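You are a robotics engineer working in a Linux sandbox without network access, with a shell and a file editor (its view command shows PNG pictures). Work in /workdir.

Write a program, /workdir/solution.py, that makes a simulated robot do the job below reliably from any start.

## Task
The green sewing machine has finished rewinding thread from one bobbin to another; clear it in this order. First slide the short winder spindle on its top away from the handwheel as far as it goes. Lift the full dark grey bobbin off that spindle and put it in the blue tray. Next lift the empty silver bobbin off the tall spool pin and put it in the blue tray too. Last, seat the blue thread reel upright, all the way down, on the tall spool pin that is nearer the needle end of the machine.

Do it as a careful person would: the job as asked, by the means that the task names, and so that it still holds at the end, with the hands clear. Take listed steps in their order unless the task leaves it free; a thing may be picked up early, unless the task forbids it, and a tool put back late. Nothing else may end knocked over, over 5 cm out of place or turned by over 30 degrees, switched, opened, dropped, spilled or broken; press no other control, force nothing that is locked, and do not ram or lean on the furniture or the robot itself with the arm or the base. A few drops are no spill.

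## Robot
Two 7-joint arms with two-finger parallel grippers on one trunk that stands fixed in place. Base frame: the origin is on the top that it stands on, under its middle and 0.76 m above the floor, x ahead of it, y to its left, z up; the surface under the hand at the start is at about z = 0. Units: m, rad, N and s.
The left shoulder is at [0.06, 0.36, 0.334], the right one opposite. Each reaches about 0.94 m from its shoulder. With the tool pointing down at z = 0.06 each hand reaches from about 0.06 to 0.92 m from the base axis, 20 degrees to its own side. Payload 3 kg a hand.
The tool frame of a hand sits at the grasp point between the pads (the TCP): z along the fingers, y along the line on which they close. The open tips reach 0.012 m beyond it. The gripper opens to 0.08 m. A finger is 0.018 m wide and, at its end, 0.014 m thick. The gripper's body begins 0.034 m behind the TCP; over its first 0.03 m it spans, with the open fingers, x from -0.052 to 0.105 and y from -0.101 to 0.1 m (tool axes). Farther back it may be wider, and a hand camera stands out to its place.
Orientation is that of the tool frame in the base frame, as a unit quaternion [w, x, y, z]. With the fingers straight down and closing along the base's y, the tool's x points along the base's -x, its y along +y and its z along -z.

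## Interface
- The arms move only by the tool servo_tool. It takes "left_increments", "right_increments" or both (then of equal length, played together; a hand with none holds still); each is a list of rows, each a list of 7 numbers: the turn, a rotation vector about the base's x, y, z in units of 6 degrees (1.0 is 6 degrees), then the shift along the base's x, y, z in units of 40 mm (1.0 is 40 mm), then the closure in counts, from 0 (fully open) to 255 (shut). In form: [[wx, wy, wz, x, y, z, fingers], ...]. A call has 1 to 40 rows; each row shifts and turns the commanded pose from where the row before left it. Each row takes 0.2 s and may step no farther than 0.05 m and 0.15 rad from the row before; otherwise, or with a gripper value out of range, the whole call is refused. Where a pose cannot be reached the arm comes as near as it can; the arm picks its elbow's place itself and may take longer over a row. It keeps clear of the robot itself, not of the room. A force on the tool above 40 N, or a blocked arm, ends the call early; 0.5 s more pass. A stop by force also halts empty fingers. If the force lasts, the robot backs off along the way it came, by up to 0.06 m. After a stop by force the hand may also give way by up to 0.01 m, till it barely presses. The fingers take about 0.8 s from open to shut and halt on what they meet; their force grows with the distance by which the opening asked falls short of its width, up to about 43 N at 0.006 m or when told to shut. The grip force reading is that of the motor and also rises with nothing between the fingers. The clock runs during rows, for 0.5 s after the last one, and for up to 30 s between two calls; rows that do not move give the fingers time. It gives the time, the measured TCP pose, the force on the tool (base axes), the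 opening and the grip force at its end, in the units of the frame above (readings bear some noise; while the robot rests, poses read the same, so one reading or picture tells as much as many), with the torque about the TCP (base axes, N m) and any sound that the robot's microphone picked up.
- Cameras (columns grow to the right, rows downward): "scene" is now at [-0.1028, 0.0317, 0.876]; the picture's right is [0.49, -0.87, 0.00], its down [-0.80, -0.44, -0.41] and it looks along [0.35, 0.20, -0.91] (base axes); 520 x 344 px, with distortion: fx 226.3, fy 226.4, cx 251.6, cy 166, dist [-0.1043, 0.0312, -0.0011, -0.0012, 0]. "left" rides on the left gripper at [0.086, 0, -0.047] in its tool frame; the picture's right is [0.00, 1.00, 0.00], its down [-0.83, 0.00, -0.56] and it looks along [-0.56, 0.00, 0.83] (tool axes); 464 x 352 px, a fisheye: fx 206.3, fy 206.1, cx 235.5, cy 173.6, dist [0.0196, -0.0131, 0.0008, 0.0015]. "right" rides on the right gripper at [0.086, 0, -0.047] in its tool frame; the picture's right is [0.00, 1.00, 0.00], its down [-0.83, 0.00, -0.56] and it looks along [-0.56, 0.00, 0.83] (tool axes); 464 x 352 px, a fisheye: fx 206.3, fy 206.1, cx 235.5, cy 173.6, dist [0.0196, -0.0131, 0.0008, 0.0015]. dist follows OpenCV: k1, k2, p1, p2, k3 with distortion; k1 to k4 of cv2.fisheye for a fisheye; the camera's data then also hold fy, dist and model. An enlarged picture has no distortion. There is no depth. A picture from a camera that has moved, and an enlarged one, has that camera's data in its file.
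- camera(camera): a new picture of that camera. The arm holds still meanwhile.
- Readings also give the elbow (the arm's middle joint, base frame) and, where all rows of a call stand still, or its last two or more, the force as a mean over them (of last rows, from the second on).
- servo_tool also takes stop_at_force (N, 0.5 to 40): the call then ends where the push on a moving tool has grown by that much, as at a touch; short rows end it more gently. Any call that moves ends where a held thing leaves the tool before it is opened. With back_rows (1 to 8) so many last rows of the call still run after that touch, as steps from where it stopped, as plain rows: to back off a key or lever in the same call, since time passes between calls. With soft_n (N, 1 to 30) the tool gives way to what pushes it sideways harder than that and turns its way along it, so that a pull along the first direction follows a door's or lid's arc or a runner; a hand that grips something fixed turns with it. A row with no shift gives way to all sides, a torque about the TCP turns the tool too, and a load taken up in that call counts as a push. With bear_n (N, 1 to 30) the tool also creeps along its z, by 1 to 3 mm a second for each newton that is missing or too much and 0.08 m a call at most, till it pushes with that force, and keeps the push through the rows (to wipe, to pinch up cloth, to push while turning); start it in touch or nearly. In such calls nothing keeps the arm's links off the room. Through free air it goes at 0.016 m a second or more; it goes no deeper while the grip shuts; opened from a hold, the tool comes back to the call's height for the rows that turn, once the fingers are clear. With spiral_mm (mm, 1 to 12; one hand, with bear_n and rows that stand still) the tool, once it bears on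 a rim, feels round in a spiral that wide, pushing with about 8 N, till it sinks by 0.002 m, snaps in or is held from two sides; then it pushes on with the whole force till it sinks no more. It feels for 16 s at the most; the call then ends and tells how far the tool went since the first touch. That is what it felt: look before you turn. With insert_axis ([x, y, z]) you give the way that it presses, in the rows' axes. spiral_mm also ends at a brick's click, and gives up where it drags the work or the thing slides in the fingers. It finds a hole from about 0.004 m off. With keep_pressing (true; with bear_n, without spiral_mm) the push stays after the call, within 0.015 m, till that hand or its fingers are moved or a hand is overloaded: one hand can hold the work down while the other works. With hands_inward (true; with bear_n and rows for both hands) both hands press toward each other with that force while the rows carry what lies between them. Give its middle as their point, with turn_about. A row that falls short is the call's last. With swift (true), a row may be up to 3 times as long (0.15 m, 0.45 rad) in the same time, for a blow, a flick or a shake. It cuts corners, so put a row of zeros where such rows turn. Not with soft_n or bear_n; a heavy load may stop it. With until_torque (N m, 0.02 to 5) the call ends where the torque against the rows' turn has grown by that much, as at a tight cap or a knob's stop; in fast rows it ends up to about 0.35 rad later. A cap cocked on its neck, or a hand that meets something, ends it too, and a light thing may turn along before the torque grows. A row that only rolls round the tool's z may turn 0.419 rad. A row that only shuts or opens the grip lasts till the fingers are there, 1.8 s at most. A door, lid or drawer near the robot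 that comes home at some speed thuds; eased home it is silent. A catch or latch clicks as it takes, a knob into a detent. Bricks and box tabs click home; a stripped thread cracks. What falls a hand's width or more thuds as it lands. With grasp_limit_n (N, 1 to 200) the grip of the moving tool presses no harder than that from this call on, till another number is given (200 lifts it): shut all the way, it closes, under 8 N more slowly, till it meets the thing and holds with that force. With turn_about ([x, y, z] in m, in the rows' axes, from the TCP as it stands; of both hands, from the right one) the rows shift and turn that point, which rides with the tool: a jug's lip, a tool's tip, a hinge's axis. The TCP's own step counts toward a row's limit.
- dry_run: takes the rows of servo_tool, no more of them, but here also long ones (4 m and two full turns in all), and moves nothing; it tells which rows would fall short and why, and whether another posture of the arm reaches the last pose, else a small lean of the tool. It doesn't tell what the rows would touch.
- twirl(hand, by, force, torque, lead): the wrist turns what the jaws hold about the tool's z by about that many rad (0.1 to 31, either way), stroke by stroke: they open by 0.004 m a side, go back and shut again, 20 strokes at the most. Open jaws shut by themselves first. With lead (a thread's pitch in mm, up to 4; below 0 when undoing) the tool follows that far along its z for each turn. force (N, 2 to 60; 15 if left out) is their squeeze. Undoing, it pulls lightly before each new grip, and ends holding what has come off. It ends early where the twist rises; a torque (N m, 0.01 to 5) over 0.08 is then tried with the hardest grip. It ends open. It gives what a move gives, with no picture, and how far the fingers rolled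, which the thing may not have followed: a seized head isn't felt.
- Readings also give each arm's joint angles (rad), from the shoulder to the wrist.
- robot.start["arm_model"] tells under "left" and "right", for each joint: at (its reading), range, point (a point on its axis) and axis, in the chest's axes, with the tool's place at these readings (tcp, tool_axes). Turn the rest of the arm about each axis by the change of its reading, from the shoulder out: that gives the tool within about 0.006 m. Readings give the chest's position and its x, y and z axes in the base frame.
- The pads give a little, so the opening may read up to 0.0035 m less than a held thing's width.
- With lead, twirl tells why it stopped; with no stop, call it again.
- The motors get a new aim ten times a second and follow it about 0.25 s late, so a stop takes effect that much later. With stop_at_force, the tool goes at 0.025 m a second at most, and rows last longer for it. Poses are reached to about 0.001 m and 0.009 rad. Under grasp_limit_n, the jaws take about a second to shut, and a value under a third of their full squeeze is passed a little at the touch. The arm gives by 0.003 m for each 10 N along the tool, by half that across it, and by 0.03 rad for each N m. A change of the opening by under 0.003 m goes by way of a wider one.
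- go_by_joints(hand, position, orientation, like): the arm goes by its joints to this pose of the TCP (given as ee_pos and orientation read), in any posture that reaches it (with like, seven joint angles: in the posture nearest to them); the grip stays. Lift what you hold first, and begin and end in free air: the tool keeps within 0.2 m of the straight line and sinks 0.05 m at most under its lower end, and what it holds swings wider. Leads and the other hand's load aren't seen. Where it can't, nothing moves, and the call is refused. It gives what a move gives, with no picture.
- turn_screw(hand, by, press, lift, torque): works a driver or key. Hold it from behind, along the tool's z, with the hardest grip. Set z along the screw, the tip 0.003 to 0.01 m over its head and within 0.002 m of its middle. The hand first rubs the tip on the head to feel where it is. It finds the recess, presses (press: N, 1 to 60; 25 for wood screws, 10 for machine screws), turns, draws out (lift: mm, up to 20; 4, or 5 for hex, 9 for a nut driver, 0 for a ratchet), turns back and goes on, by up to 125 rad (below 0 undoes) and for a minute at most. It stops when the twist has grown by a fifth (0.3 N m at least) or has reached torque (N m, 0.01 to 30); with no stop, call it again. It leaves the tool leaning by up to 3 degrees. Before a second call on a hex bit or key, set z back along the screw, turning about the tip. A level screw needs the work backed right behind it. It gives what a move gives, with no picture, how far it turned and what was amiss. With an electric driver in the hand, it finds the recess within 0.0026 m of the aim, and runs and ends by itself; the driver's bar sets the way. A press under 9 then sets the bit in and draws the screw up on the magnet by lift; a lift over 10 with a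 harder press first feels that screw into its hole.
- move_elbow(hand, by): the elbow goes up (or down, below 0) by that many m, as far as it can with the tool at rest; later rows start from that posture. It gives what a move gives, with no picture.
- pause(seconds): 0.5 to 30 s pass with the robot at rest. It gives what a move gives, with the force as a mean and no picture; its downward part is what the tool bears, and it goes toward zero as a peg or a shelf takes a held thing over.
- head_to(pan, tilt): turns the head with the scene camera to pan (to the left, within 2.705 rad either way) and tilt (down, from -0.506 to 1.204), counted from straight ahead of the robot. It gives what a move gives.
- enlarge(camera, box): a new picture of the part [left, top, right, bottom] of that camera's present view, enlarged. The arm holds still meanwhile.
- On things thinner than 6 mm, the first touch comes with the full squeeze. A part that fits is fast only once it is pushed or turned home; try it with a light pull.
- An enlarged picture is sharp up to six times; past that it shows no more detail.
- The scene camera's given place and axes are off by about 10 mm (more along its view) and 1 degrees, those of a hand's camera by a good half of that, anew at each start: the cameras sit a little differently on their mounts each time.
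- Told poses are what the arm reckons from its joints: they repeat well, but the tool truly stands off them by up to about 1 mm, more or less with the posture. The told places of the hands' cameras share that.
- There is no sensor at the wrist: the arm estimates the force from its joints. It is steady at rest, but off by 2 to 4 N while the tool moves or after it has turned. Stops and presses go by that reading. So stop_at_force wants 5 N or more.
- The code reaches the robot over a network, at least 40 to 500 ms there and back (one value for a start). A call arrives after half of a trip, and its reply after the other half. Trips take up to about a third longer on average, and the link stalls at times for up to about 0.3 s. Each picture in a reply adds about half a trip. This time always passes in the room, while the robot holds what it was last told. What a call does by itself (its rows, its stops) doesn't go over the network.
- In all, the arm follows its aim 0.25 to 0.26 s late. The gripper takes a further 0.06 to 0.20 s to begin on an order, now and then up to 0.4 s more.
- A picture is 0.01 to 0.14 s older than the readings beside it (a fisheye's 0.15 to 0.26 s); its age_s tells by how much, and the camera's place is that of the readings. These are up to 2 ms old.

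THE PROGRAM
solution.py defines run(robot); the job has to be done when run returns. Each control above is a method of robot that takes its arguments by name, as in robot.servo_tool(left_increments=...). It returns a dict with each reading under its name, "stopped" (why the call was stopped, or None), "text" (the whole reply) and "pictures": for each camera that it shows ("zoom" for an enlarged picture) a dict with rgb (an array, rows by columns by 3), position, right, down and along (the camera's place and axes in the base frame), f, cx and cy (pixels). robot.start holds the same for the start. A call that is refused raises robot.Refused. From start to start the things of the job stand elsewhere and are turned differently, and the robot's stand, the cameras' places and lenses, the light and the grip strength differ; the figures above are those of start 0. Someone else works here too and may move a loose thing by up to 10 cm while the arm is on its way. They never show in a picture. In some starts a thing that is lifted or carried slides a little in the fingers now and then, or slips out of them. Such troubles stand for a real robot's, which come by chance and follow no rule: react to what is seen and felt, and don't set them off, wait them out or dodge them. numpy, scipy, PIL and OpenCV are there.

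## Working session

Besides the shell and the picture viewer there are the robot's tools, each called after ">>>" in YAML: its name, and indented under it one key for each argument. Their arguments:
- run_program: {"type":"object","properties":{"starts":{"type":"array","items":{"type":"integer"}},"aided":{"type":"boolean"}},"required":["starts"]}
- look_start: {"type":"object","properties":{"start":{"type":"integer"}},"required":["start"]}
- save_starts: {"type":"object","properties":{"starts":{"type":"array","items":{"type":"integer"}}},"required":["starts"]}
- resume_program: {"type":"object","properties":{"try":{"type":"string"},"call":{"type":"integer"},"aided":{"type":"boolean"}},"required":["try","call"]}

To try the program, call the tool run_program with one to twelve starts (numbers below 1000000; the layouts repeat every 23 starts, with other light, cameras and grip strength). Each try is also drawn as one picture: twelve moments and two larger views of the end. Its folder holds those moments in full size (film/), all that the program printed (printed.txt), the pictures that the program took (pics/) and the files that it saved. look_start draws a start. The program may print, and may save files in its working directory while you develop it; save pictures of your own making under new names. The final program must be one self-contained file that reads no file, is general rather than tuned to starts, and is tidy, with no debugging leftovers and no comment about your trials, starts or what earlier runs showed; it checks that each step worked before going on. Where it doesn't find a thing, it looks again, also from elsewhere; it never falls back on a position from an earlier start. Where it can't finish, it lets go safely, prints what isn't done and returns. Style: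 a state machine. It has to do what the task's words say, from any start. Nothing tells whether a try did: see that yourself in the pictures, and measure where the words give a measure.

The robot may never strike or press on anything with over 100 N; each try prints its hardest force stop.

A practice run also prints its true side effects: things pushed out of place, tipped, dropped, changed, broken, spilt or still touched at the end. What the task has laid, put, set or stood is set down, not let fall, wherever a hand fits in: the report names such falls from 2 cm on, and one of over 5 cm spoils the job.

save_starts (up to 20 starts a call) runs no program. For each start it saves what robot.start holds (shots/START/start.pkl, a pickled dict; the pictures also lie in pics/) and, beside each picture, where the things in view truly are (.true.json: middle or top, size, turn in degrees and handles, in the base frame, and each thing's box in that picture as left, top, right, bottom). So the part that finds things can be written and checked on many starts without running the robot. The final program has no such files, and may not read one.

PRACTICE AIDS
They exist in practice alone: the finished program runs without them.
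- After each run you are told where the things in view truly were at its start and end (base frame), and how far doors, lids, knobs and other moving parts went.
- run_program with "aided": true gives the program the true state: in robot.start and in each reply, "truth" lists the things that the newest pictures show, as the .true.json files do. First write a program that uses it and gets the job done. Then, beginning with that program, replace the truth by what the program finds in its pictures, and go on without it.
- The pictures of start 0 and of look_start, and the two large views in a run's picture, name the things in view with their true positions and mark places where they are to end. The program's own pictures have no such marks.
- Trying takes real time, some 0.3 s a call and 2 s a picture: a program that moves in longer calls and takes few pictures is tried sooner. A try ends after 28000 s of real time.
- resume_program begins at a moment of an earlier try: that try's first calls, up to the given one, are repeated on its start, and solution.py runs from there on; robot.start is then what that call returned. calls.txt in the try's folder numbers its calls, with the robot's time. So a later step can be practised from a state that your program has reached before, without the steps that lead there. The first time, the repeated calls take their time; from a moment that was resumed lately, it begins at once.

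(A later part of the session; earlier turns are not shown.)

>>> run_program:
  starts: [1]

```text
start 1: the program ran to its end; ended at 363 s after 187 calls; force stops 0; side effects: none; picture: runs/019_start1/film.png
truly, at the start (base frame, m): bobbin middle [0.362, 0.179, 0.287], turned 0.0 degrees; blue bobbin tray top [0.23, 0.02, 0.003], turned 85.0 degrees; empty bobbin middle [0.39, 0.352, 0.285], turned 0.0 degrees; thread reel middle [0.312, 0.087, 0.028], turned 102.0 degrees; green sewing machine left spool pin top [0.39, 0.352, 0.279], turned -90.0 degrees; green sewing machine carry grip middle [0.368, 0.288, 0.28], turned to -0.0 degrees (shut 0.0, open 90.0); green sewing machine tension dial middle [0.315, 0.383, 0.228], turned to 60.0 degrees (shut 0.0, open 180.0); green sewing machine stitch length slider middle [0.314, 0.229, 0.223], slid to 0.022 (shut 0.0, open 0.033); green sewing machine handwheel middle [0.37, 0.137, 0.218], turned to -0.0 degrees (shut 0.0, open 360.0); green sewing machine middle [0.367, 0.336, 0.172], turned -90.0 degrees
truly, at the end (base frame, m): bobbin middle [0.227, 0.037, 0.01], turned -64.0 degrees; blue bobbin tray top [0.23, 0.02, 0.003], turned 85.0 degrees; empty bobbin middle [0.226, 0.012, 0.01], turned -104.0 degrees; thread reel middle [0.39, 0.352, 0.307], turned 115.0 degrees; green sewing machine left spool pin top [0.39, 0.352, 0.279], turned -90.0 degrees; green sewing machine presser foot lever middle [0.433, 0.442, 0.151], turned to 69.9 degrees (shut 0.0, open 70.0); lid middle [0.565, 0.64, 0.069], turned -90.0 degrees; green sewing machine tension dial middle [0.315, 0.383, 0.228], turned to 60.0 degrees (shut 0.0, open 180.0); green sewing machine carry grip middle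 [0.368, 0.288, 0.28], turned to -0.0 degrees (shut 0.0, open 90.0); thread cone middle [0.485, 0.67, 0.048], turned 0.0 degrees; button jar middle [0.565, 0.64, 0.037], turned -90.0 degrees
truly, parts that move: green sewing machine carry grip turns from 0 (shut) to 90 (open) degrees: -0 at the start, -0 to -0 on the way, -0 at the end; green sewing machine tension dial turns from 0 (shut) to 180 (open) degrees: 60 at the start, 60 to 60 on the way, 60 at the end; green sewing machine stitch length slider slides from 0 (shut) to 33 (open) mm: 22 at the start, 22 to 22 on the way, 22 at the end; green sewing machine handwheel turns from 0 (shut) to 360 (open) degrees: -0 at the start, -0 to -0 on the way, -0 at the end; green sewing machine stitch dial turns from 0 (shut) to 250 (open) degrees: 0 at the start, 0 to 0 on the way, 0 at the end; green sewing machine reverse lever slides from 0 (shut) to 12 (open) mm: -0 at the start, -0 to -0 on the way, -0 at the end; green sewing machine bobbin cover slides from 0 (shut) to 27 (open) mm: 0 at the start, 0 to 0 on the way, 0 at the end; green sewing machine bobbin winder slides from 0 (shut) to 11 (open) mm: 11 at the start, -0 to 11 on the way, -0 at the end
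```

```bash
cd /workdir; ls; ls runs | tail -5; wc -l src/*.py solution.py; cat runs/019_start1/log.txt | cut -c1-220
```

```text
__pycache__
dev
pics
runs
shots
solution.py
src
start0
view
018_start3
018_start4
018_start6
018_start8
019_start1
   108 src/a_head.py
   292 src/b_plan.py
   253 src/c_robot.py
   148 src/d1_fit.py
   216 src/d2_see.py
   490 src/e_job.py
  1604 solution.py
  3111 total
[0.0] call 0 survey w0.08/0.08
    p1 find_machine -> [0.3376 0.3305 0.23  ] [] 0.1s
  [14.2] approach left [0.3826 0.3305 0.46  ] yaw 0 lean 34.0 room 0.076 [-0.94 -0.52  0.79  2.05  0.21  2.05 -0.28]
    p2 mount_error -> [ 0.0027  0.0003 -0.0013  0.0025 -0.0025  0.0068] [0.91] 2.0s
    p3 find_deck -> (0.3881 0.3515 0.2) [0.85] 0.9s
  [22.6] approach left [0.4091 0.3386 0.44  ] yaw 0 lean 34.0 room 0.085 [-0.9  -0.39  0.8   2.03  0.17  1.98 -0.2 ]
    p4 find_deck -> (0.3888 0.3517 -0.1) [0.85] 0.8s
    p5 find_tray -> (0.2142 0.0206 -5.4) [0.97] 0.6s
    p6 find_reel -> [0.2984 0.0885 0.028 ] [0. 0. 1.] [0.96] 0.6s
[25.8] call 19 slide_winder w0.0301/0.08
  [37.1] approach left [0.3606 0.1842 0.298 ] yaw -90 lean 40.0 room 0.036 [-0.22 -0.6   0.89  2.36 -0.15  1.55 -1.06]
    p7 find_bobbin -> [0.3618 0.1788 0.281 ] [0.89] 1.6s
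    p8 find_bobbin -> [0.3619 0.1784 0.281 ] [0.91] 1.2s
    servo_tool t 52.2 at [0.3619, 0.1899, 0.2983] F [0.9, 1.1, -3.3] w 0.0194 stopped touch {'heard': 'click'}
    p9 find_bobbin -> [0.3616 0.1896 0.281 ] [0.95] 0.9s
    p9 find_felt -> [0.3952 0.2271 0.279 ] [0.88] 0.1s
## done: slide the winder spindle to its stop
[52.2] call 34 lift_bobbin w0.0194/0.08
[57.8] call 35 stow_bobbin w0.0194/0.08
  [63.5] approach left [ 0.2091 -0.0342  0.15  ] yaw -95 lean 40.0 room 0.042 [ 0.58  0.4   0.75  2.15 -0.45  1.43 -0.04]
    p10 find_tray -> (0.2291 0.0214 -4.0) [0.87] 0.8s
    p11 tray_contents -> 352 points [] 0.0s
    p10 find_reel -> [0.3118 0.0878 0.028 ] [0. 0. 1.] [0.87] 1.1s
  [71.8] approach left [0.2262 0.0376 0.02  ] yaw -154 lean 40.0 room 0.020 [ 0.52  0.35  0.76  2.61 -1.28  0.99 -0.29]
    p12 find_tray -> (0.2305 0.0205 -4.9) [0.81] 0.3s
    servo_tool t 77.3 at [0.2264, 0.0372, 0.0214] F [-1.2, 2.2, 0.8] w 0.0194 stopped touch {}
  [85.2] approach left [ 0.2252 -0.0335  0.15  ] yaw -94 lean 40.0 room 0.059 [ 0.54  0.42  0.77  2.13 -0.47  1.44 -0.03]
    p13 find_tray -> (0.2301 0.0187 -4.9) [0.67] 0.6s
    p14 tray_contents -> 724 points [] 0.0s
## done: put the full bobbin in the tray
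[85.2] call 54 take_bobbin w0.0265/0.08
  [95.3] approach left [0.3888 0.3517 0.296 ] yaw -0 lean 40.0 room 0.015 [-0.06 -0.23  0.07  2.19  0.02  1.88  0.  ]
    p15 find_bobbin -> [0.3894 0.3519 0.279 ] [0.67] 1.6s
    p16 find_bobbin -> [0.3896 0.3519 0.279 ] [0.7] 1.3s
[107.6] call 68 lift_bobbin w0.0192/0.08
[111.8] call 69 stow_bobbin w0.0192/0.08
  [119.0] approach left [ 0.2444 -0.0344  0.15  ] yaw -75 lean 40.0 room 0.087 [ 0.67  0.4   0.53  2.07 -0.25  1.43  0.05]
    p17 find_tray -> (0.2292 0.0204 -3.7) [0.93] 0.7s
    p18 tray_contents -> 732 points [] 0.1s
    p17 find_reel -> [0.3111 0.0876 0.028 ] [0. 0. 1.] [0.9] 0.8s
  [125.4] approach left [0.2267 0.0126 0.02  ] yaw -104 lean 40.0 room 0.022 [ 0.73  0.47  0.52  2.31 -0.62  1.17 -0.07]
    p19 find_tray -> (0.2303 0.0204 -4.6) [0.87] 0.4s
    servo_tool t 131.3 at [0.2262, 0.0119, 0.0211] F [-1.2, -1.3, 1.1] w 0.0192 stopped touch {}
  [138.3] approach left [ 0.2256 -0.0344  0.15  ] yaw -94 lean 40.0 room 0.059 [ 0.73  0.37  0.57  2.14 -0.39  1.41 -0.1 ]
    p20 find_tray -> (0.2301 0.0187 -5.3) [0.67] 1.0s
    p21 tray_contents -> 1112 points [] 0.0s
## done: put the empty bobbin in the tray
[138.3] call 89 take_reel w0.0262/0.08
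    p23 find_reel -> [0.3133 0.0892 0.028 ] [0. 0. 1.] [1.0] 0.6s
  [172.4] approach left [0.3133 0.0892 0.044 ] yaw -97 lean 60.0 room 0.022 [ 0.1   0.78  1.02  2.17 -0.92  1.83  0.08]
    p24 find_reel -> [0.3117 0.0865 0.028 ] [0. 0. 1.] [1.0] 0.4s
    p25 find_reel -> [0.3119 0.0863 0.028 ] [0. 0. 1.] [1.0] 0.5s
[185.4] call 107 move_reel w0.0266/0.08
  [197.9] approach left [0.34  0.02  0.044] yaw -120 lean 60.0 room 0.026 [ 0.29  0.8   0.97  2.1  -1.17  1.83 -0.15]
    servo_tool t 203.3 at [0.3403, 0.0201, 0.044] F [0.2, 0.0, 0.2] w 0.0265 stopped touch {}
[207.1] call 115 take_reel w0.0466/0.08
    p27 find_reel -> [0.3413 0.0216 0.028 ] [0. 0. 1.] [0.96] 0.6s
  [230.3] approach left [0.3413 0.0216 0.044 ] yaw -41 lean 35.0 room 0.034 [-0.15  0.72  1.03  2.11 -0.48  1.33  0.52]
    p28 find_reel -> None [0.22, 0.31] 1.3s
    p30 find_reel -> [0.3397 0.0888 0.028 ] [0. 0. 1.] [1.0] 0.5s
  [253.8] approach left [0.3397 0.0888 0.044 ] yaw -114 lean 60.0 room 0.018 [ 0.21  0.61  0.91  2.28 -1.06  1.68 -0.14]
    p31 find_reel -> [0.3397 0.0886 0.028 ] [0. 0. 1.] [1.0] 0.6s
    p32 find_reel -> [0.3396 0.0885 0.028 ] [0. 0. 1.] [0.99] 0.7s
[267.3] call 141 move_reel w0.0274/0.08
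  [280.5] approach left [0.34  0.02  0.044] yaw -120 lean 60.0 room 0.026 [ 0.34  0.75  0.9   2.1  -1.13  1.77 -0.17]
    servo_tool t 286.1 at [0.3402, 0.0199, 0.0437] F [0.1, -2.2, 0.1] w 0.0272 stopped touch {}
[289.8] call 149 take_reel w0.0472/0.08
    p34 find_reel -> [0.3411 0.021  0.028 ] [0. 0. 1.] [0.93] 0.4s
  [311.0] approach left [0.3411 0.021  0.044 ] yaw -41 lean 35.0 room 0.034 [-0.15  0.72  1.03  2.11 -0.48  1.33  0.53]
    p35 find_reel -> [0.3402 0.0192 0.028 ] [0. 0. 1.] [1.0] 0.4s
    p36 find_reel -> [0.3405 0.019  0.028 ] [0. 0. 1.] [0.99] 0.6s
[324.8] call 166 seat_reel w0.0269/0.08
  [334.2] approach left [0.3888 0.3517 0.323 ] yaw -0 lean 35.0 room 0.019 [-0.34 -0.32  0.32  2.16  0.06  1.9  -0.07]
    p37 find_felt -> [0.3894 0.352  0.279 ] [1.0] 0.2s
    p38 find_held_reel -> [0.4236 0.3518 0.3918] [0.001 0.004 1.   ] [0.99, 0.99] 1.9s
    servo_tool t 350.7 at [0.3909, 0.3521, 0.3222] F [1.0, -0.6, -0.9] w 0.0266 stopped touch {}
[354.4] call 181 press_reel_home w0.0457/0.08
  [357.5] approach left [0.3888 0.3517 0.323 ] yaw -0 lean 34.0 room 0.019 [-0.31 -0.33  0.29  2.16  0.06  1.89 -0.07]
    p39 reel_height_on_pin -> 0.0013962604111352125 [0.96, 0.6, 0.48, 0.29, 0.21] 1.0s
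## done: seat the thread reel on its spool pin
[357.5] call 185 withdraw w0.0457/0.08
```

```bash
cd /workdir; cat src/a_head.py src/b_plan.py
```

```text
"""Clears the sewing machine after rewinding.

The winder spindle is slid to its stop, the full and the empty bobbin go into the tray, and the thread reel is
seated on the spool pin at the needle end. The job is a state machine (class Job); each state checks its result.
Lengths are in metres; a hand's attitude is given as a yaw and a lean in degrees (see attitude).
"""
from dataclasses import dataclass
from functools import cached_property

import cv2
import numpy as np
from scipy.optimize import least_squares
from scipy.spatial import cKDTree
from scipy.spatial.transform import Rotation

UP = np.array([0.0, 0.0, 1.0])

# The machine, in its own frame: the origin on the table under the spool pin at the needle end, x toward its back,
# y from the handwheel toward the needle.
DECK_Z = 0.278
SEAT_Z = 0.279
SEAT_RADIUS = 0.011
PIN_TOP_Z = 0.343
PIN_RADIUS = 0.00275
NEEDLE_PIN = np.array([0.0, 0.0, 0.0])
WHEEL_PIN = np.array([0.006, -0.124, 0.0])
WINDER_ENGAGED = np.array([-0.028, -0.173, 0.0])
WINDER_TRAVEL = 0.011
WINDER_SEAT_Z = 0.281
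MACHINE_BOXES = [
    ((-0.096, -0.218, 0.0), (0.050, 0.187, 0.066)),
    ((-0.074, -0.206, 0.0), (0.028, 0.187, 0.282)),
    ((-0.100, -0.196, 0.09), (-0.070, -0.095, 0.17)),
    ((-0.086, -0.140, 0.19), (-0.070, 0.120, 0.27)),
    ((-0.058, -0.228, 0.18), (0.018, -0.200, 0.258)),
    ((-0.045, 0.060, 0.27), (0.010, 0.120, 0.302)),
    ((0.000, -0.250, 0.0), (0.042, -0.210, 0.05)),
]

BOBBIN_RADIUS = 0.0102
BOBBIN_HEIGHT = 0.012
REEL_RADIUS = 0.0146
REEL_HEIGHT = 0.056
REEL_FLANGE = 0.0027
REEL_THREAD_RADIUS = 0.0134
REEL_HOLE_RADIUS = 0.0034
TRAY_HALF = np.array([0.042, 0.0595])
TRAY_FLOOR_HALF = np.array([0.036, 0.053])
TRAY_FLOOR_Z = 0.003
TRAY_RIM_Z = 0.022

GRIP_N = 35


class Setback(Exception):
    """A step did not work out; the text says what was seen or felt."""


class Refusal(Setback):
    """The robot refused a call and did not move."""


def unit(v):
    return v / np.linalg.norm(v, axis=-1, keepdims=True)


def at_height(point, z):
    return np.array([point[0], point[1], z])


def attitude(yaw, lean):
    """Tool axes with the jaws closing level. At yaw 0 they close along y and the hand leans toward +x,
    its camera uppermost."""
    angles = np.stack(np.broadcast_arrays(yaw, lean), axis=-1)
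    return Rotation.from_euler("ZY", angles, degrees=True).as_matrix() @ np.diag([-1.0, 1.0, -1.0])


@dataclass
class Frame:
    """Where a thing stands on the table: an origin and a turn about z in degrees."""
    x: float
    y: float
    yaw: float

    @property
    def axes(self):
        c, s = np.cos(np.radians(self.yaw)), np.sin(np.radians(self.yaw))
        return np.array([[c, -s, 0.0], [s, c, 0.0], [0.0, 0.0, 1.0]])

    def outward(self, points):
        return np.asarray(points) @ self.axes.T + (self.x, self.y, 0.0)

    def inward(self, points):
        return (np.asarray(points) - (self.x, self.y, 0.0)) @ self.axes


@dataclass
class Reel:
    middle: np.ndarray
    axis: np.ndarray

    @property
    def upright(self):
        return self.axis[2] > 0.7

    @property
    def foot(self):
        return self.middle - REEL_HEIGHT / 2 * self.axis


# ---------------------------------------------------------------- the robot's shape, and ways round the things

# Balls that cover the right arm's links: link, place from the shoulder at zero joint angles, radius.
LINK_BALLS = np.array([
    (1, 0, -.075, 0, .058), (1, 0, -.03, 0, .058), (1, 0, -.03, -.07, .06), (1, 0, 0, -.12, .06),
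    (1, 0, 0, -.17, .06), (2, 0, .03, 0, .058), (2, 0, .075, 0, .058), (2, 0, .04, .07, .06), (2, 0, 0, .12, .06),
    (2, 0, 0, .17, .06), (3, 0, 0, .216, .06), (3, .02, .01, .256, .06), (3, .0825, .06, .316, .055),
    (3, .0825, .02, .316, .055), (4, .0825, -.02, .316, .055), (4, .0825, -.06, .316, .055),
    (4, .01, -.01, .376, .058), (4, 0, 0, .411, .058), (5, 0, 0, .48, .058), (5, 0, .04, .52, .045),
    (5, 0, .075, .56, .036), (5, 0, .085, .6, .036), (5, 0, .09, .645, .042), (5, 0, .08, .7, .054),
    (5, 0, .04, .7, .052), (6, 0, -.005, .7, .052), (6, -.045, 0, .69, .052), (6, -.088, 0, .665, .048),
    (6, -.088, 0, .71, .048), (6, -.088, 0, .745, .047), (7, -.088, 0, .775, .047)])
# Balls that cover the hand without its fingers, in the tool frame: body, wrist, cable, camera, rear box.
HAND_BALLS = np.array(
    [(0, y, -.052, .018) for y in np.linspace(-.084, .084, 9)]
    + [(0, y, -.088, .023) for y in np.linspace(-.08, .08, 7)]
    + [(0, side * .066, -.126, .025) for side in (-1, 1)] + [(0, side * .09, -.115, .015) for side in (-1, 1)]
    + [(0, 0, -.105, .034), (.093, 0, -.058, .02), (.065, 0, -.08, .012)]
    + [(-.04, y, z, .017) for y in (-.01, .01) for z in (-.065, -.087)])
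# Space left to the other things on the table (machine frame), and to all things until the machine is found.
CLUTTER_BOXES = [((-0.27, -1.0, 0.0), (0.5, -0.6, 0.2)), ((0.14, -1.0, 0.0), (0.5, 1.0, 0.14)),
                 ((-0.3, 0.2, 0.0), (0.5, 1.0, 0.1))]
UNSEEN_BOX = ((0.2, -1.0, 0.0), (1.0, 1.0, 0.37))
JOINT_MARGIN = 0.1
ROOMY = 0.025
JOINT_MOVE_GAPS = np.array([0.03, 0.015])


def box_distance(points, low, high):
    return np.linalg.norm(np.maximum(0.0, np.maximum(low - points, points - high)), axis=-1)


def rod_distance(points, start, end):
    span = np.subtract(end, start)
    along = np.clip((points - start) @ span / (span @ span), 0.0, 1.0)
    return np.linalg.norm(points - start - along[..., None] * span, axis=-1)


def ball_gap(centres, radii, other_centres, other_radii):
    """The least gap between two sets of balls, for each of a batch of postures."""
    square = ((centres ** 2).sum(-1)[..., None] + (other_centres ** 2).sum(-1)[..., None, :]
              - 2 * centres @ np.swapaxes(other_centres, -1, -2))
    return (np.sqrt(np.maximum(square, 0.0)) - radii[:, None] - other_radii).min(axis=(-1, -2))


class Chain:
    """Kinematics of one arm. Every method takes a batch of postures."""

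    def __init__(self, start, side):
        model = start["arm_model"][side]
        chest, axes = np.array(start["chest position"]), np.array(start["chest axes"])
        self.rest = np.array(model["at"])
        self.low, self.high = np.array(model["range"]).T
        self.points = np.array(model["point"]) @ axes + chest
        self.axes = unit(np.array(model["axis"]) @ axes)
        self.tcp = np.array(model["tcp"]) @ axes + chest
        self.tool = Rotation.from_matrix((np.array(model["tool_axes"]) @ axes).T).as_matrix()
        self.shoulder = self.points[0]
        self.crosses = np.cross(np.eye(3), self.axes[:, None, :])
        self.ball_link = LINK_BALLS[:, 0].astype(int) - 1
        upright = LINK_BALLS[:, 1:4] * (1, -1 if side == "left" else 1, 1) + self.shoulder
        turns, shifts = self.links(np.zeros((1, 7)))
        self.ball_rest = np.einsum("kji,kj->ki", turns[0, self.ball_link], upright - shifts[0, self.ball_link])

    def links(self, q):
        """How far each link has turned and shifted from where the model has it."""
        turns, shifts = np.empty((len(q), 7, 3, 3)), np.empty((len(q), 7, 3))
        turn, shift = np.eye(3)[None], np.zeros((1, 3))
        for i, cross in enumerate(self.crosses):
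            angle = (q[:, i] - self.rest[i])[:, None, None]
            joint = np.eye(3) + np.sin(angle) * cross + (1 - np.cos(angle)) * (cross @ cross)
            shift = shift + (turn @ (self.points[i] - joint @ self.points[i])[..., None])[..., 0]
            turn = turn @ joint
            turns[:, i], shifts[:, i] = turn, shift
        return turns, shifts

    def tool_pose(self, q):
        turns, shifts = self.links(q)
        return turns[:, 6] @ self.tcp + shifts[:, 6], turns[:, 6] @ self.tool

    def solve(self, q, position, axes, steps, bounded=False):
        """Least-norm steps toward a tool pose, as the servo takes them. Gives the postures and which arrived."""
        for step in range(steps + 1):
            turns, shifts = self.links(q)
            tcp = turns[:, 6] @ self.tcp + shifts[:, 6]
            twist = Rotation.from_matrix(axes @ np.swapaxes(turns[:, 6] @ self.tool, 1, 2)).as_rotvec()
            error = np.hstack([position - tcp, twist])
            if step == steps:
                break
            joint_axes = (turns @ self.axes[..., None])[..., 0]
            joint_points = (turns @ self.points[..., None])[..., 0] + shifts
            jacobian = np.concatenate([np.cross(joint_axes, tcp[:, None] - joint_points), joint_axes], axis=2)
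            pull = np.linalg.solve(np.swapaxes(jacobian, 1, 2) @ jacobian + 1e-4 * np.eye(6), error[..., None])
            q = q + np.clip((jacobian @ pull)[..., 0], -0.5, 0.5)
            if bounded:
                q = np.clip(q, self.low + JOINT_MARGIN, self.high - JOINT_MARGIN)
        return q, np.abs(error * (1, 1, 1, 0.2, 0.2, 0.2)).max(axis=1) < 0.001

    def slack(self, q):
        return np.minimum(q - self.low, self.high - q).min(axis=1)

    def balls(self, q, tool_balls):
        """Centres and radii of the balls of the links, followed by those that ride with the tool."""
        turns, shifts = self.links(q)
        links = (turns[:, self.ball_link] @ self.ball_rest[..., None])[..., 0] + shifts[:, self.ball_link]
        tcp = turns[:, 6] @ self.tcp + shifts[:, 6]
        riding = tool_balls[:, :3] @ np.swapaxes(turns[:, 6] @ self.tool, 1, 2) + tcp[:, None]
        return np.concatenate([links, riding], axis=1), np.r_[LINK_BALLS[:, 4], tool_balls[:, 3]]


def finger_balls(opening, shortened=0.0):
    return np.array([(0, side * (opening / 2 + out), z - shortened, radius) for side in (-1, 1)
                     for out, z, radius in ((0.007, 0.003, 0.012), (0.01, -0.01, 0.012), (0.017, -0.025, 0.014))])


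@dataclass
class Reach:
    """A way to work at a place: the hand's attitude there, the posture above it, and the room on the way down."""
    place: np.ndarray
    yaw: float
    lean: float
    rise: float
    entry: np.ndarray
    room: float

    @property
    def axes(self):
        return attitude(self.yaw, self.lean)


def choices(places, yaws, leans):
    """Every combination of a TCP place, a yaw and a lean, as rows of five numbers."""
    return np.array([(*place, yaw, lean) for place in np.atleast_2d(places) for yaw in yaws for lean in leans])


class Planner:
    """Finds postures and joint paths for one arm that keep clear of the robot and of the things known."""

    def __init__(self, chain, tool_balls, other_chain, other_balls, machine, tray, reel):
        self.chain, self.tool_balls = chain, np.vstack([HAND_BALLS, tool_balls])
        self.feet = [at_height(c.shoulder, 0.0) for c in (chain, other_chain)]
        self.other_balls, self.machine, self.tray, self.reel = other_balls, machine, tray, reel
        self.random = np.random.default_rng()

    def gaps(self, q):
        """For each posture, the least gap to the things in the room, and that to the robot itself.
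        The second is also negative near a joint's end."""
        centres, radii = self.chain.balls(q, self.tool_balls)
        trunk, wrist = np.searchsorted(self.chain.ball_link, (2, 4))
        points, sizes = centres[:, trunk:], radii[trunk:]
        robot = [box_distance(points, (-0.14, -0.035, 0.06), (0.072, 0.035, 0.115)),
                 rod_distance(points, (0, 0, 0), (0, 0, 0.03)) - 0.056,
                 rod_distance(points, (0.005, 0, 0.11), (-0.135, 0, 0.87)) - 0.026,
                 np.linalg.norm(points - (-0.12, 0, 0.9), axis=-1) - 0.11]
        for foot in self.feet:
            robot.append(box_distance(points - foot, (-0.155, -0.096, 0.0), (0.03, 0.096, 0.022)))
            robot.append(box_distance(points - foot, (-0.135, -0.072, 0.0), (0.0, 0.072, 0.1)))
            robot.append(rod_distance(points - foot, (0, 0, -0.05), (0, 0, 0.17)) - 0.093)
        things = [2 * (points[..., 2] - sizes) + sizes - 0.02]
        if self.machine:
            local = self.machine.inward(points)
            things += [box_distance(local, low, high) for low, high in MACHINE_BOXES + CLUTTER_BOXES]
            things += [rod_distance(local, pin, pin + PIN_TOP_Z * UP) for pin in (NEEDLE_PIN, WHEEL_PIN)]
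        else:
            things.append(box_distance(points, *UNSEEN_BOX))
        if self.tray:
            things.append(box_distance(self.tray.inward(points), np.r_[-TRAY_HALF, 0], np.r_[TRAY_HALF, TRAY_RIM_Z])
                          + 0.01)
        if self.reel:
            ends = [self.reel.middle + side * (REEL_HEIGHT / 2 - 0.008) * self.reel.axis for side in (-1, 1)]
            things.append(rod_distance(points, *ends) - REEL_RADIUS - 0.003)
        return np.c_[(np.min(things, axis=0) - sizes).min(axis=1),
                     np.min([(np.min(robot, axis=0) - sizes).min(axis=1),
                             ball_gap(centres[:, wrist:], radii[wrist:], centres[:, :trunk], radii[:trunk]) - 0.005,
                             ball_gap(points, sizes, *self.other_balls) - 0.018,
                             0.2 * (self.chain.slack(q) - JOINT_MARGIN / 2)], axis=0)]

    def room(self, q):
        return self.gaps(q).min(axis=1)

    def follow(self, q, position, axes, way):
        """The postures in which a straight servo move by `way` ends, and the least room along it."""
        room = self.room(q)
        steps = max(1, int(np.ceil(np.linalg.norm(way) / 0.02)))
        for share in np.linspace(0, 1, steps + 1)[1:]:
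            q, arrived = self.chain.solve(q, position + share * way, axes, 2)
            room = np.minimum(room, np.where(arrived, self.room(q), -1.0))
        return q, room

    def reaches(self, now, options, rise, bonus=0.0, yaw_play=0.0):
        """Ways to come straight down by `rise` to one of the options (see choices), the best first.
        Random postures are tried, and the best of them varied."""
        chain, random = self.chain, self.random
        count = int(np.clip(8 * len(options), 200, 1800))
        tried = np.c_[options, np.broadcast_to(bonus, len(options))][random.integers(len(options), size=count)]
        q = random.uniform((-0.6, -0.7, -1.0, 1.4, -2.4, 0.2, -3.3), (2.0, 0.9, 1.2, 2.8, 2.4, 2.2, 1.8), (count, 7))
        q[::3, :6] = now[:6]
        kept = np.empty((0, 22))
        for search in range(5):
            places, axes = tried[:, :3], attitude(tried[:, 3], tried[:, 4])
            q, good = chain.solve(q, places, axes, 14 if search == 0 else 6, bounded=True)
            good &= (self.room(q) > -0.015) & (q[:, 1] > -1.0) & (np.abs(q[:, 2]) < 1.6)
            if good.any():
                entry, room = self.follow(q[good], places[good], axes[good], rise * UP)
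                merit = (np.minimum(room, ROOMY) + 0.01 * np.minimum(chain.slack(q[good]), 0.5) + tried[good, 5]
                         - 0.003 * np.linalg.norm(entry - now, axis=1))
                kept = np.vstack([kept, np.c_[merit, room, tried[good], q[good], entry]])
                kept = kept[np.argsort(-kept[:, 0])]
                _, firsts = np.unique(np.round(kept[:, 8:15] / 0.3), axis=0, return_index=True)
                kept = kept[np.sort(firsts)[:60]]
            if not len(kept):
                return []
            parents = kept[(len(kept) * random.random(count // 5) ** 2).astype(int)]
            tried, q = parents[:, 2:8], parents[:, 8:15] + random.normal(0, 0.25, (len(parents), 7))
            tried[:, 3] += random.normal(0, yaw_play, len(parents))
        return [Reach(row[2:5], row[5], row[6], rise, row[15:], row[1]) for row in kept]

    def way_up(self, q):
        """How far the hand should rise from this posture to have room for a joint move, and the posture there."""
        def worth(gaps):
            return np.minimum(gaps, JOINT_MOVE_GAPS + 0.003).sum()

        position, axes = self.chain.tool_pose(q[None])
        gaps = self.gaps(q[None])[0]
        best, least = (worth(gaps), 0.0, q), np.minimum(gaps, 0.008) - 0.004
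        for height in np.arange(0.02, 0.29, 0.02):
            (q,), arrived = self.chain.solve(q[None], position + height * UP, axes, 3)
            gaps = self.gaps(q[None])[0]
            if not arrived[0] or (gaps < least).any():
                break
            if worth(gaps) > best[0] + 0.002:
                best = worth(gaps), height, q
        return best[1:]

    def free(self, start, end, margin):
        shares = np.linspace(0, 1, 2 + int(np.abs(end - start).max() / 0.02))[1:, None]
        return (self.gaps(start + shares * (end - start)) >= margin).all()

    def margin(self, start, goal):
        return np.minimum(JOINT_MOVE_GAPS, self.gaps(np.array([start, goal])).min(axis=0) - 0.003)

    def path(self, start, goal):
        """Postures from start to goal, joined by straight joint moves that keep clear; None if none is found."""
        margin = self.margin(start, goal)
        if self.free(start, goal, margin):
            return [goal]
        trees = [[(start, None)], [(goal, None)]]
        low = np.maximum(np.minimum(start, goal) - 0.9, self.chain.low + JOINT_MARGIN)
        high = np.minimum(np.maximum(start, goal) + 0.9, self.chain.high - JOINT_MARGIN)
        for attempt in range(700):
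            growing, other = trees[attempt % 2], trees[1 - attempt % 2]
            tip = self.grow(growing, self.random.uniform(low, high), margin, 1)
            met = tip and self.grow(other, tip[0], margin, 20)
            if met and np.allclose(met[0], tip[0]):
                halves = [[], []]
                for half, node in zip(halves, (met, tip) if attempt % 2 else (tip, met)):
                    while node:
                        half.append(node[0])
                        node = node[1]
                return self.shorten(halves[0][::-1] + halves[1][1:], margin)[1:]
        return None

    def grow(self, tree, target, margin, steps):
        node = tree[np.argmin(np.linalg.norm([q for q, _ in tree] - target, axis=1))]
        newest = None
        for _ in range(steps):
            distance = np.linalg.norm(target - node[0])
            q = node[0] + (target - node[0]) * min(1.0, 0.35 / max(distance, 1e-9))
            if not self.free(node[0], q, margin):
                break
            newest = node = (q, node)
            tree.append(node)
            if distance <= 0.35:
                break
        return newest

    def shorten(self, path, margin):
        """Drops the corners that aren't needed and pulls the rest toward the straight way."""
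        for _ in range(6):
            i = 0
            while i < len(path) - 2:
                j = next(j for j in range(len(path) - 1, i, -1) if j == i + 1 or self.free(path[i], path[j], margin))
                path = path[:i + 1] + path[j:]
                i += 1
            for i in range(1, len(path) - 1):
                for joints in list(np.eye(7)) + [np.ones(7)]:
                    q = path[i] + 0.4 * joints * ((path[i - 1] + path[i + 1]) / 2 - path[i])
                    if self.free(path[i - 1], q, margin) and self.free(q, path[i + 1], margin):
                        path[i] = q
        return path
```

```bash
cd /workdir; cat src/c_robot.py
```

```text
# ---------------------------------------------------------------- cameras and arms

class Picture:
    """A picture with the place of its camera; rows of `axes` are its right, its down and its line of sight.
    `hand` is the hand that stands in the way, if any: its position, axes and opening, and whether it holds a thing."""

    def __init__(self, data, position, axes, cast=np.zeros(3), hand=None):
        self.data, self.position, self.axes, self.cast, self.hand = data, position, axes, cast, hand
        self.size = np.array(np.shape(data["rgb"])[1::-1])

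    @cached_property
    def tones(self):
        """For each pixel, in logarithms: its brightness, its green over red, and its blue over green."""
        smooth = cv2.GaussianBlur(np.asarray(self.data["rgb"], np.float32), (0, 0), 0.8)
        red, green, blue = np.moveaxis(np.log(smooth + 10), -1, 0)
        return (np.dstack([(red + green + blue) / 3, green - red, blue - green]) - self.cast).astype(np.float32)

    def colour_cast(self):
        """The tint of the bright, nearly grey parts of the picture, which are mostly the robot itself."""
        tones = self.tones.reshape(-1, 3)
        pale = (tones[:, 0] > np.percentile(tones[:, 0], 60)) & (np.abs(tones[:, 1:]).max(axis=1) < 0.3)
        return np.median(tones[pale], axis=0) * (0, 1, 1) if pale.any() else np.zeros(3)

    def shows(self, points):
        pixels = self.pixels(points)
        shown = ((pixels > 1) & (pixels < self.size - 2)).all(axis=-1)
        if self.hand:
            position, axes, opening, loaded = self.hand
            eye, rays = (self.position - position) @ axes, (points - self.position) @ axes
            for face in (-0.01, 0.01):
                _, y, z = np.moveaxis(eye + rays * (face - eye[0]) / np.minimum(rays[..., :1], -1e-6), -1, 0)
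                out = np.abs(y) - opening / 2
                finger = (z < 0.012 + 0.008 * loaded) & (out < 0.016 - 0.6 * np.minimum(z + 0.003, 0.0))
                shown &= ~(finger & (loaded | (out > -0.001))) & (z > -0.034)
        return shown

    def pixels(self, points):
        x, y, z = np.moveaxis((np.asarray(points) - self.position) @ self.axes.T, -1, 0)
        data, off_axis = self.data, np.maximum(np.hypot(x, y), 1e-9)
        if data.get("model") == "fisheye":
            angle = np.arctan2(off_axis, z)
            scale = angle * np.polyval([*data["dist"][::-1], 1.0], angle ** 2) / off_axis
            x, y = x * scale, y * scale
        else:
            z = np.maximum(z, 0.4 * off_axis)
            x, y = x / z, y / z
            if "dist" in data:
                k1, k2, p1, p2, k3 = data["dist"]
                square = x * x + y * y
                scale = np.polyval([k3, k2, k1, 1.0], square)
                x, y = (x * scale + 2 * p1 * x * y + p2 * (square + 2 * x * x),
                        y * scale + 2 * p2 * x * y + p1 * (square + 2 * y * y))
        return np.stack([data["f"] * x + data["cx"], data.get("fy", data["f"]) * y + data["cy"]], axis=-1)


class Link:
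    """The robot, with its newest readings."""

    def __init__(self, robot):
        self.robot, self.readings = robot, dict(robot.start)

    def call(self, name, **arguments):
        try:
            reply = getattr(self.robot, name)(**arguments)
        except self.robot.Refused as refusal:
            raise Refusal(f"{name} was refused: {refusal}") from None
        self.readings.update(reply)
        return reply


class Camera:
    """One camera. `error` is how it sits off its told place: a turn and a shift in its own axes."""

    def __init__(self, link, name):
        self.link, self.name, self.error, self.calibrated = link, name, np.zeros(6), False
        self.lens = link.readings["pictures"][name]
        self.cast = Picture(self.lens, *self.told(self.lens)).colour_cast()

    @staticmethod
    def told(data):
        return np.array(data["position"]), np.array([data["right"], data["down"], data["along"]])

    def place(self):
        return self.told(self.lens)

    def corrected(self, position, axes):
        return position + self.error[3:] @ axes, Rotation.from_rotvec(self.error[:3]).as_matrix() @ axes

    def picture(self, data):
        return Picture(data, *self.corrected(*self.told(data)), self.cast)

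    def wide(self):
        self.lens = self.link.call("camera", camera=self.name)["pictures"][self.name]
        return self.picture(self.lens)

    def zoom(self, point, span):
        """An enlarged picture that shows what lies within `span` of the point."""
        view = Picture(self.lens, *self.corrected(*self.place()))
        size = view.size
        half = np.clip(view.data["f"] * span / np.linalg.norm(point - view.position), size[0] / 12, size[1] / 2 - 1)
        half = half * size / size[1] if self.name == "scene" else np.array([half, half])
        middle = np.clip(view.pixels(point), half, size - half)
        box = [int(edge) for edge in np.r_[middle - half, middle + half]]
        return self.picture(self.link.call("enlarge", camera=self.name, box=box)["pictures"]["zoom"])


class HandCamera(Camera):
    def __init__(self, arm):
        super().__init__(arm.link, arm.side)
        position, axes = self.told(self.lens)
        self.arm, self.mount, self.mount_axes = arm, (position - arm.position) @ arm.axes, axes @ arm.axes

    def place(self):
        return self.arm.position + self.arm.axes @ self.mount, self.mount_axes @ self.arm.axes.T

    def picture(self, data):
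        picture, arm = super().picture(data), self.arm
        picture.hand = arm.position, arm.axes, arm.opening, bool(arm.load)
        return picture

    def close_up(self, point, span):
        """An enlarged picture for things that the hand doesn't hide, such as its own fingers and what they hold."""
        picture = self.zoom(point, span)
        picture.hand = None
        return picture


@dataclass
class Load:
    """A round thing in the fingers. It stands upright when the hand has this lean, its foot `depth` under the TCP."""
    name: str
    radius: float
    lean: float
    depth: float

    @property
    def balls(self):
        down = -UP @ attitude(0, self.lean)
        return np.array([(*(drop * down), self.radius + 0.003)
                         for drop in np.linspace(0, self.depth - 0.8 * self.radius, 3)])


class Arm:
    """An arm with its hand. `load` is what the fingers carry, if anything."""

    def __init__(self, link, side):
        self.link, self.side, self.closure, self.load = link, side, 0, None
        self.chain = Chain(link.readings, side)
        self.camera = HandCamera(self)

    def reading(self, name):
        return np.array(self.link.readings[f"{self.side}_{name}"])

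    @property
    def position(self):
        return self.reading("ee_pos")

    @property
    def axes(self):
        return Rotation.from_quat(np.roll(self.reading("orientation"), -1)).as_matrix()

    @property
    def joints(self):
        return self.reading("joint angles")

    @property
    def opening(self):
        return float(self.reading("gripper_width"))

    def increments(self, rows):
        return {f"{self.side}_increments": [[*map(float, np.degrees(row[:3]) / 6), *map(float, row[3:] / 0.04),
                                             self.closure] for row in rows]}

    def can_shift(self, way):
        reply = self.link.call("dry_run", **self.increments([np.r_[0, 0, 0, way / 16]] * 16))
        return "fall short" not in reply["text"]

    def servo(self, rows, **options):
        """Plays rows of a turn and a shift. Tells whether a touch ended them early."""
        reply = self.link.call("servo_tool", **self.increments(rows), **options)
        self.check_load()
        if any("out of reach" in key for key in reply):
            raise Setback(f"the {self.side} hand fell short of its aim")
        return bool(reply["stopped"])

    def check_load(self):
        if self.load and self.opening < 0.007:
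            load, self.load = self.load, None
            raise Setback(f"the {load.name} is no longer between the fingers")

    def shift(self, way, step=0.02, turn=np.zeros(3), **options):
        count = int(np.clip(np.ceil(max(np.linalg.norm(way) / step, np.linalg.norm(turn) / 0.08)), 1, 39))
        return self.servo([np.r_[turn, way] / count] * count + [np.zeros(6)], **options)

    def move(self, position, axes, step=0.02, **options):
        return self.shift(position - self.position, step, Rotation.from_matrix(axes @ self.axes.T).as_rotvec(),
                          **options)

    def glide(self, position, axes, step=0.02):
        """A straight move through what should be free air."""
        if self.move(position, axes, step):
            raise Setback(f"the {self.side} hand met something on its way")

    def open(self, width):
        self.load, self.closure = None, int(round(255 * (1 - width / 0.08)))
        self.servo([np.zeros(6)])

    def grip(self, name, least, most):
        self.closure = 255
        self.servo([np.zeros(6)], grasp_limit_n=GRIP_N)
        if not least <= self.opening <= most:
            raise Setback(f"the fingers closed to {self.opening:.4f} m, which is not the {name}")

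    def lift(self, load, height):
        self.load = load
        if self.shift(height * UP, 0.005, stop_at_force=15):
            self.load = None
            raise Setback(f"the {load.name} does not come free")

    def set_down(self, reach, opening):
        """Lowers the load till it stands at the reach's place, lets go and rises."""
        self.glide(reach.place + 0.025 * UP, reach.axes, 0.01)
        for _ in range(3):
            self.shift((reach.place[2] - 0.009 - self.position[2]) * UP, 0.002, stop_at_force=6)
            if self.position[2] < reach.place[2] + 0.004:
                break
        if self.position[2] > reach.place[2] + 0.012:
            raise Setback(f"the {self.load.name} met something above its place")
        self.open(opening)
        self.shift(0.07 * UP, 0.01)

    def travel(self, goal):
        """A straight move of the joints toward the goal, as far as the tool's path is nearly straight too.
        Where that is refused, the servo covers a short piece of the way. Tells whether the goal was reached."""
        postures = np.linspace(self.joints, goal, 17)
        places, axes = self.chain.tool_pose(postures)
        ends = [end for end in range(1, 17) if rod_distance(places[:end], places[0], places[end] + 1e-6).max() < 0.04]
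        # With the upper arm upright the first and third joints share an axis, and a pose doesn't fix their angles.
        end = max(ends, key=lambda end: (end == 16 or abs(postures[end, 1]) > 0.12, end))
        try:
            reply = self.link.call("go_by_joints", hand=self.side, position=places[end].tolist(),
                                   orientation=np.roll(Rotation.from_matrix(axes[end]).as_quat(), 1).tolist(),
                                   like=postures[end].tolist())
        except Refusal:
            end = max(1, min(end, int(16 * 0.35 / np.abs(goal - self.joints).max())))
            self.glide(places[end], axes[end])
        else:
            self.check_load()
            if reply["stopped"]:
                raise Setback(f"the {self.side} arm was stopped: {reply['stopped']}")
        return end == 16
```

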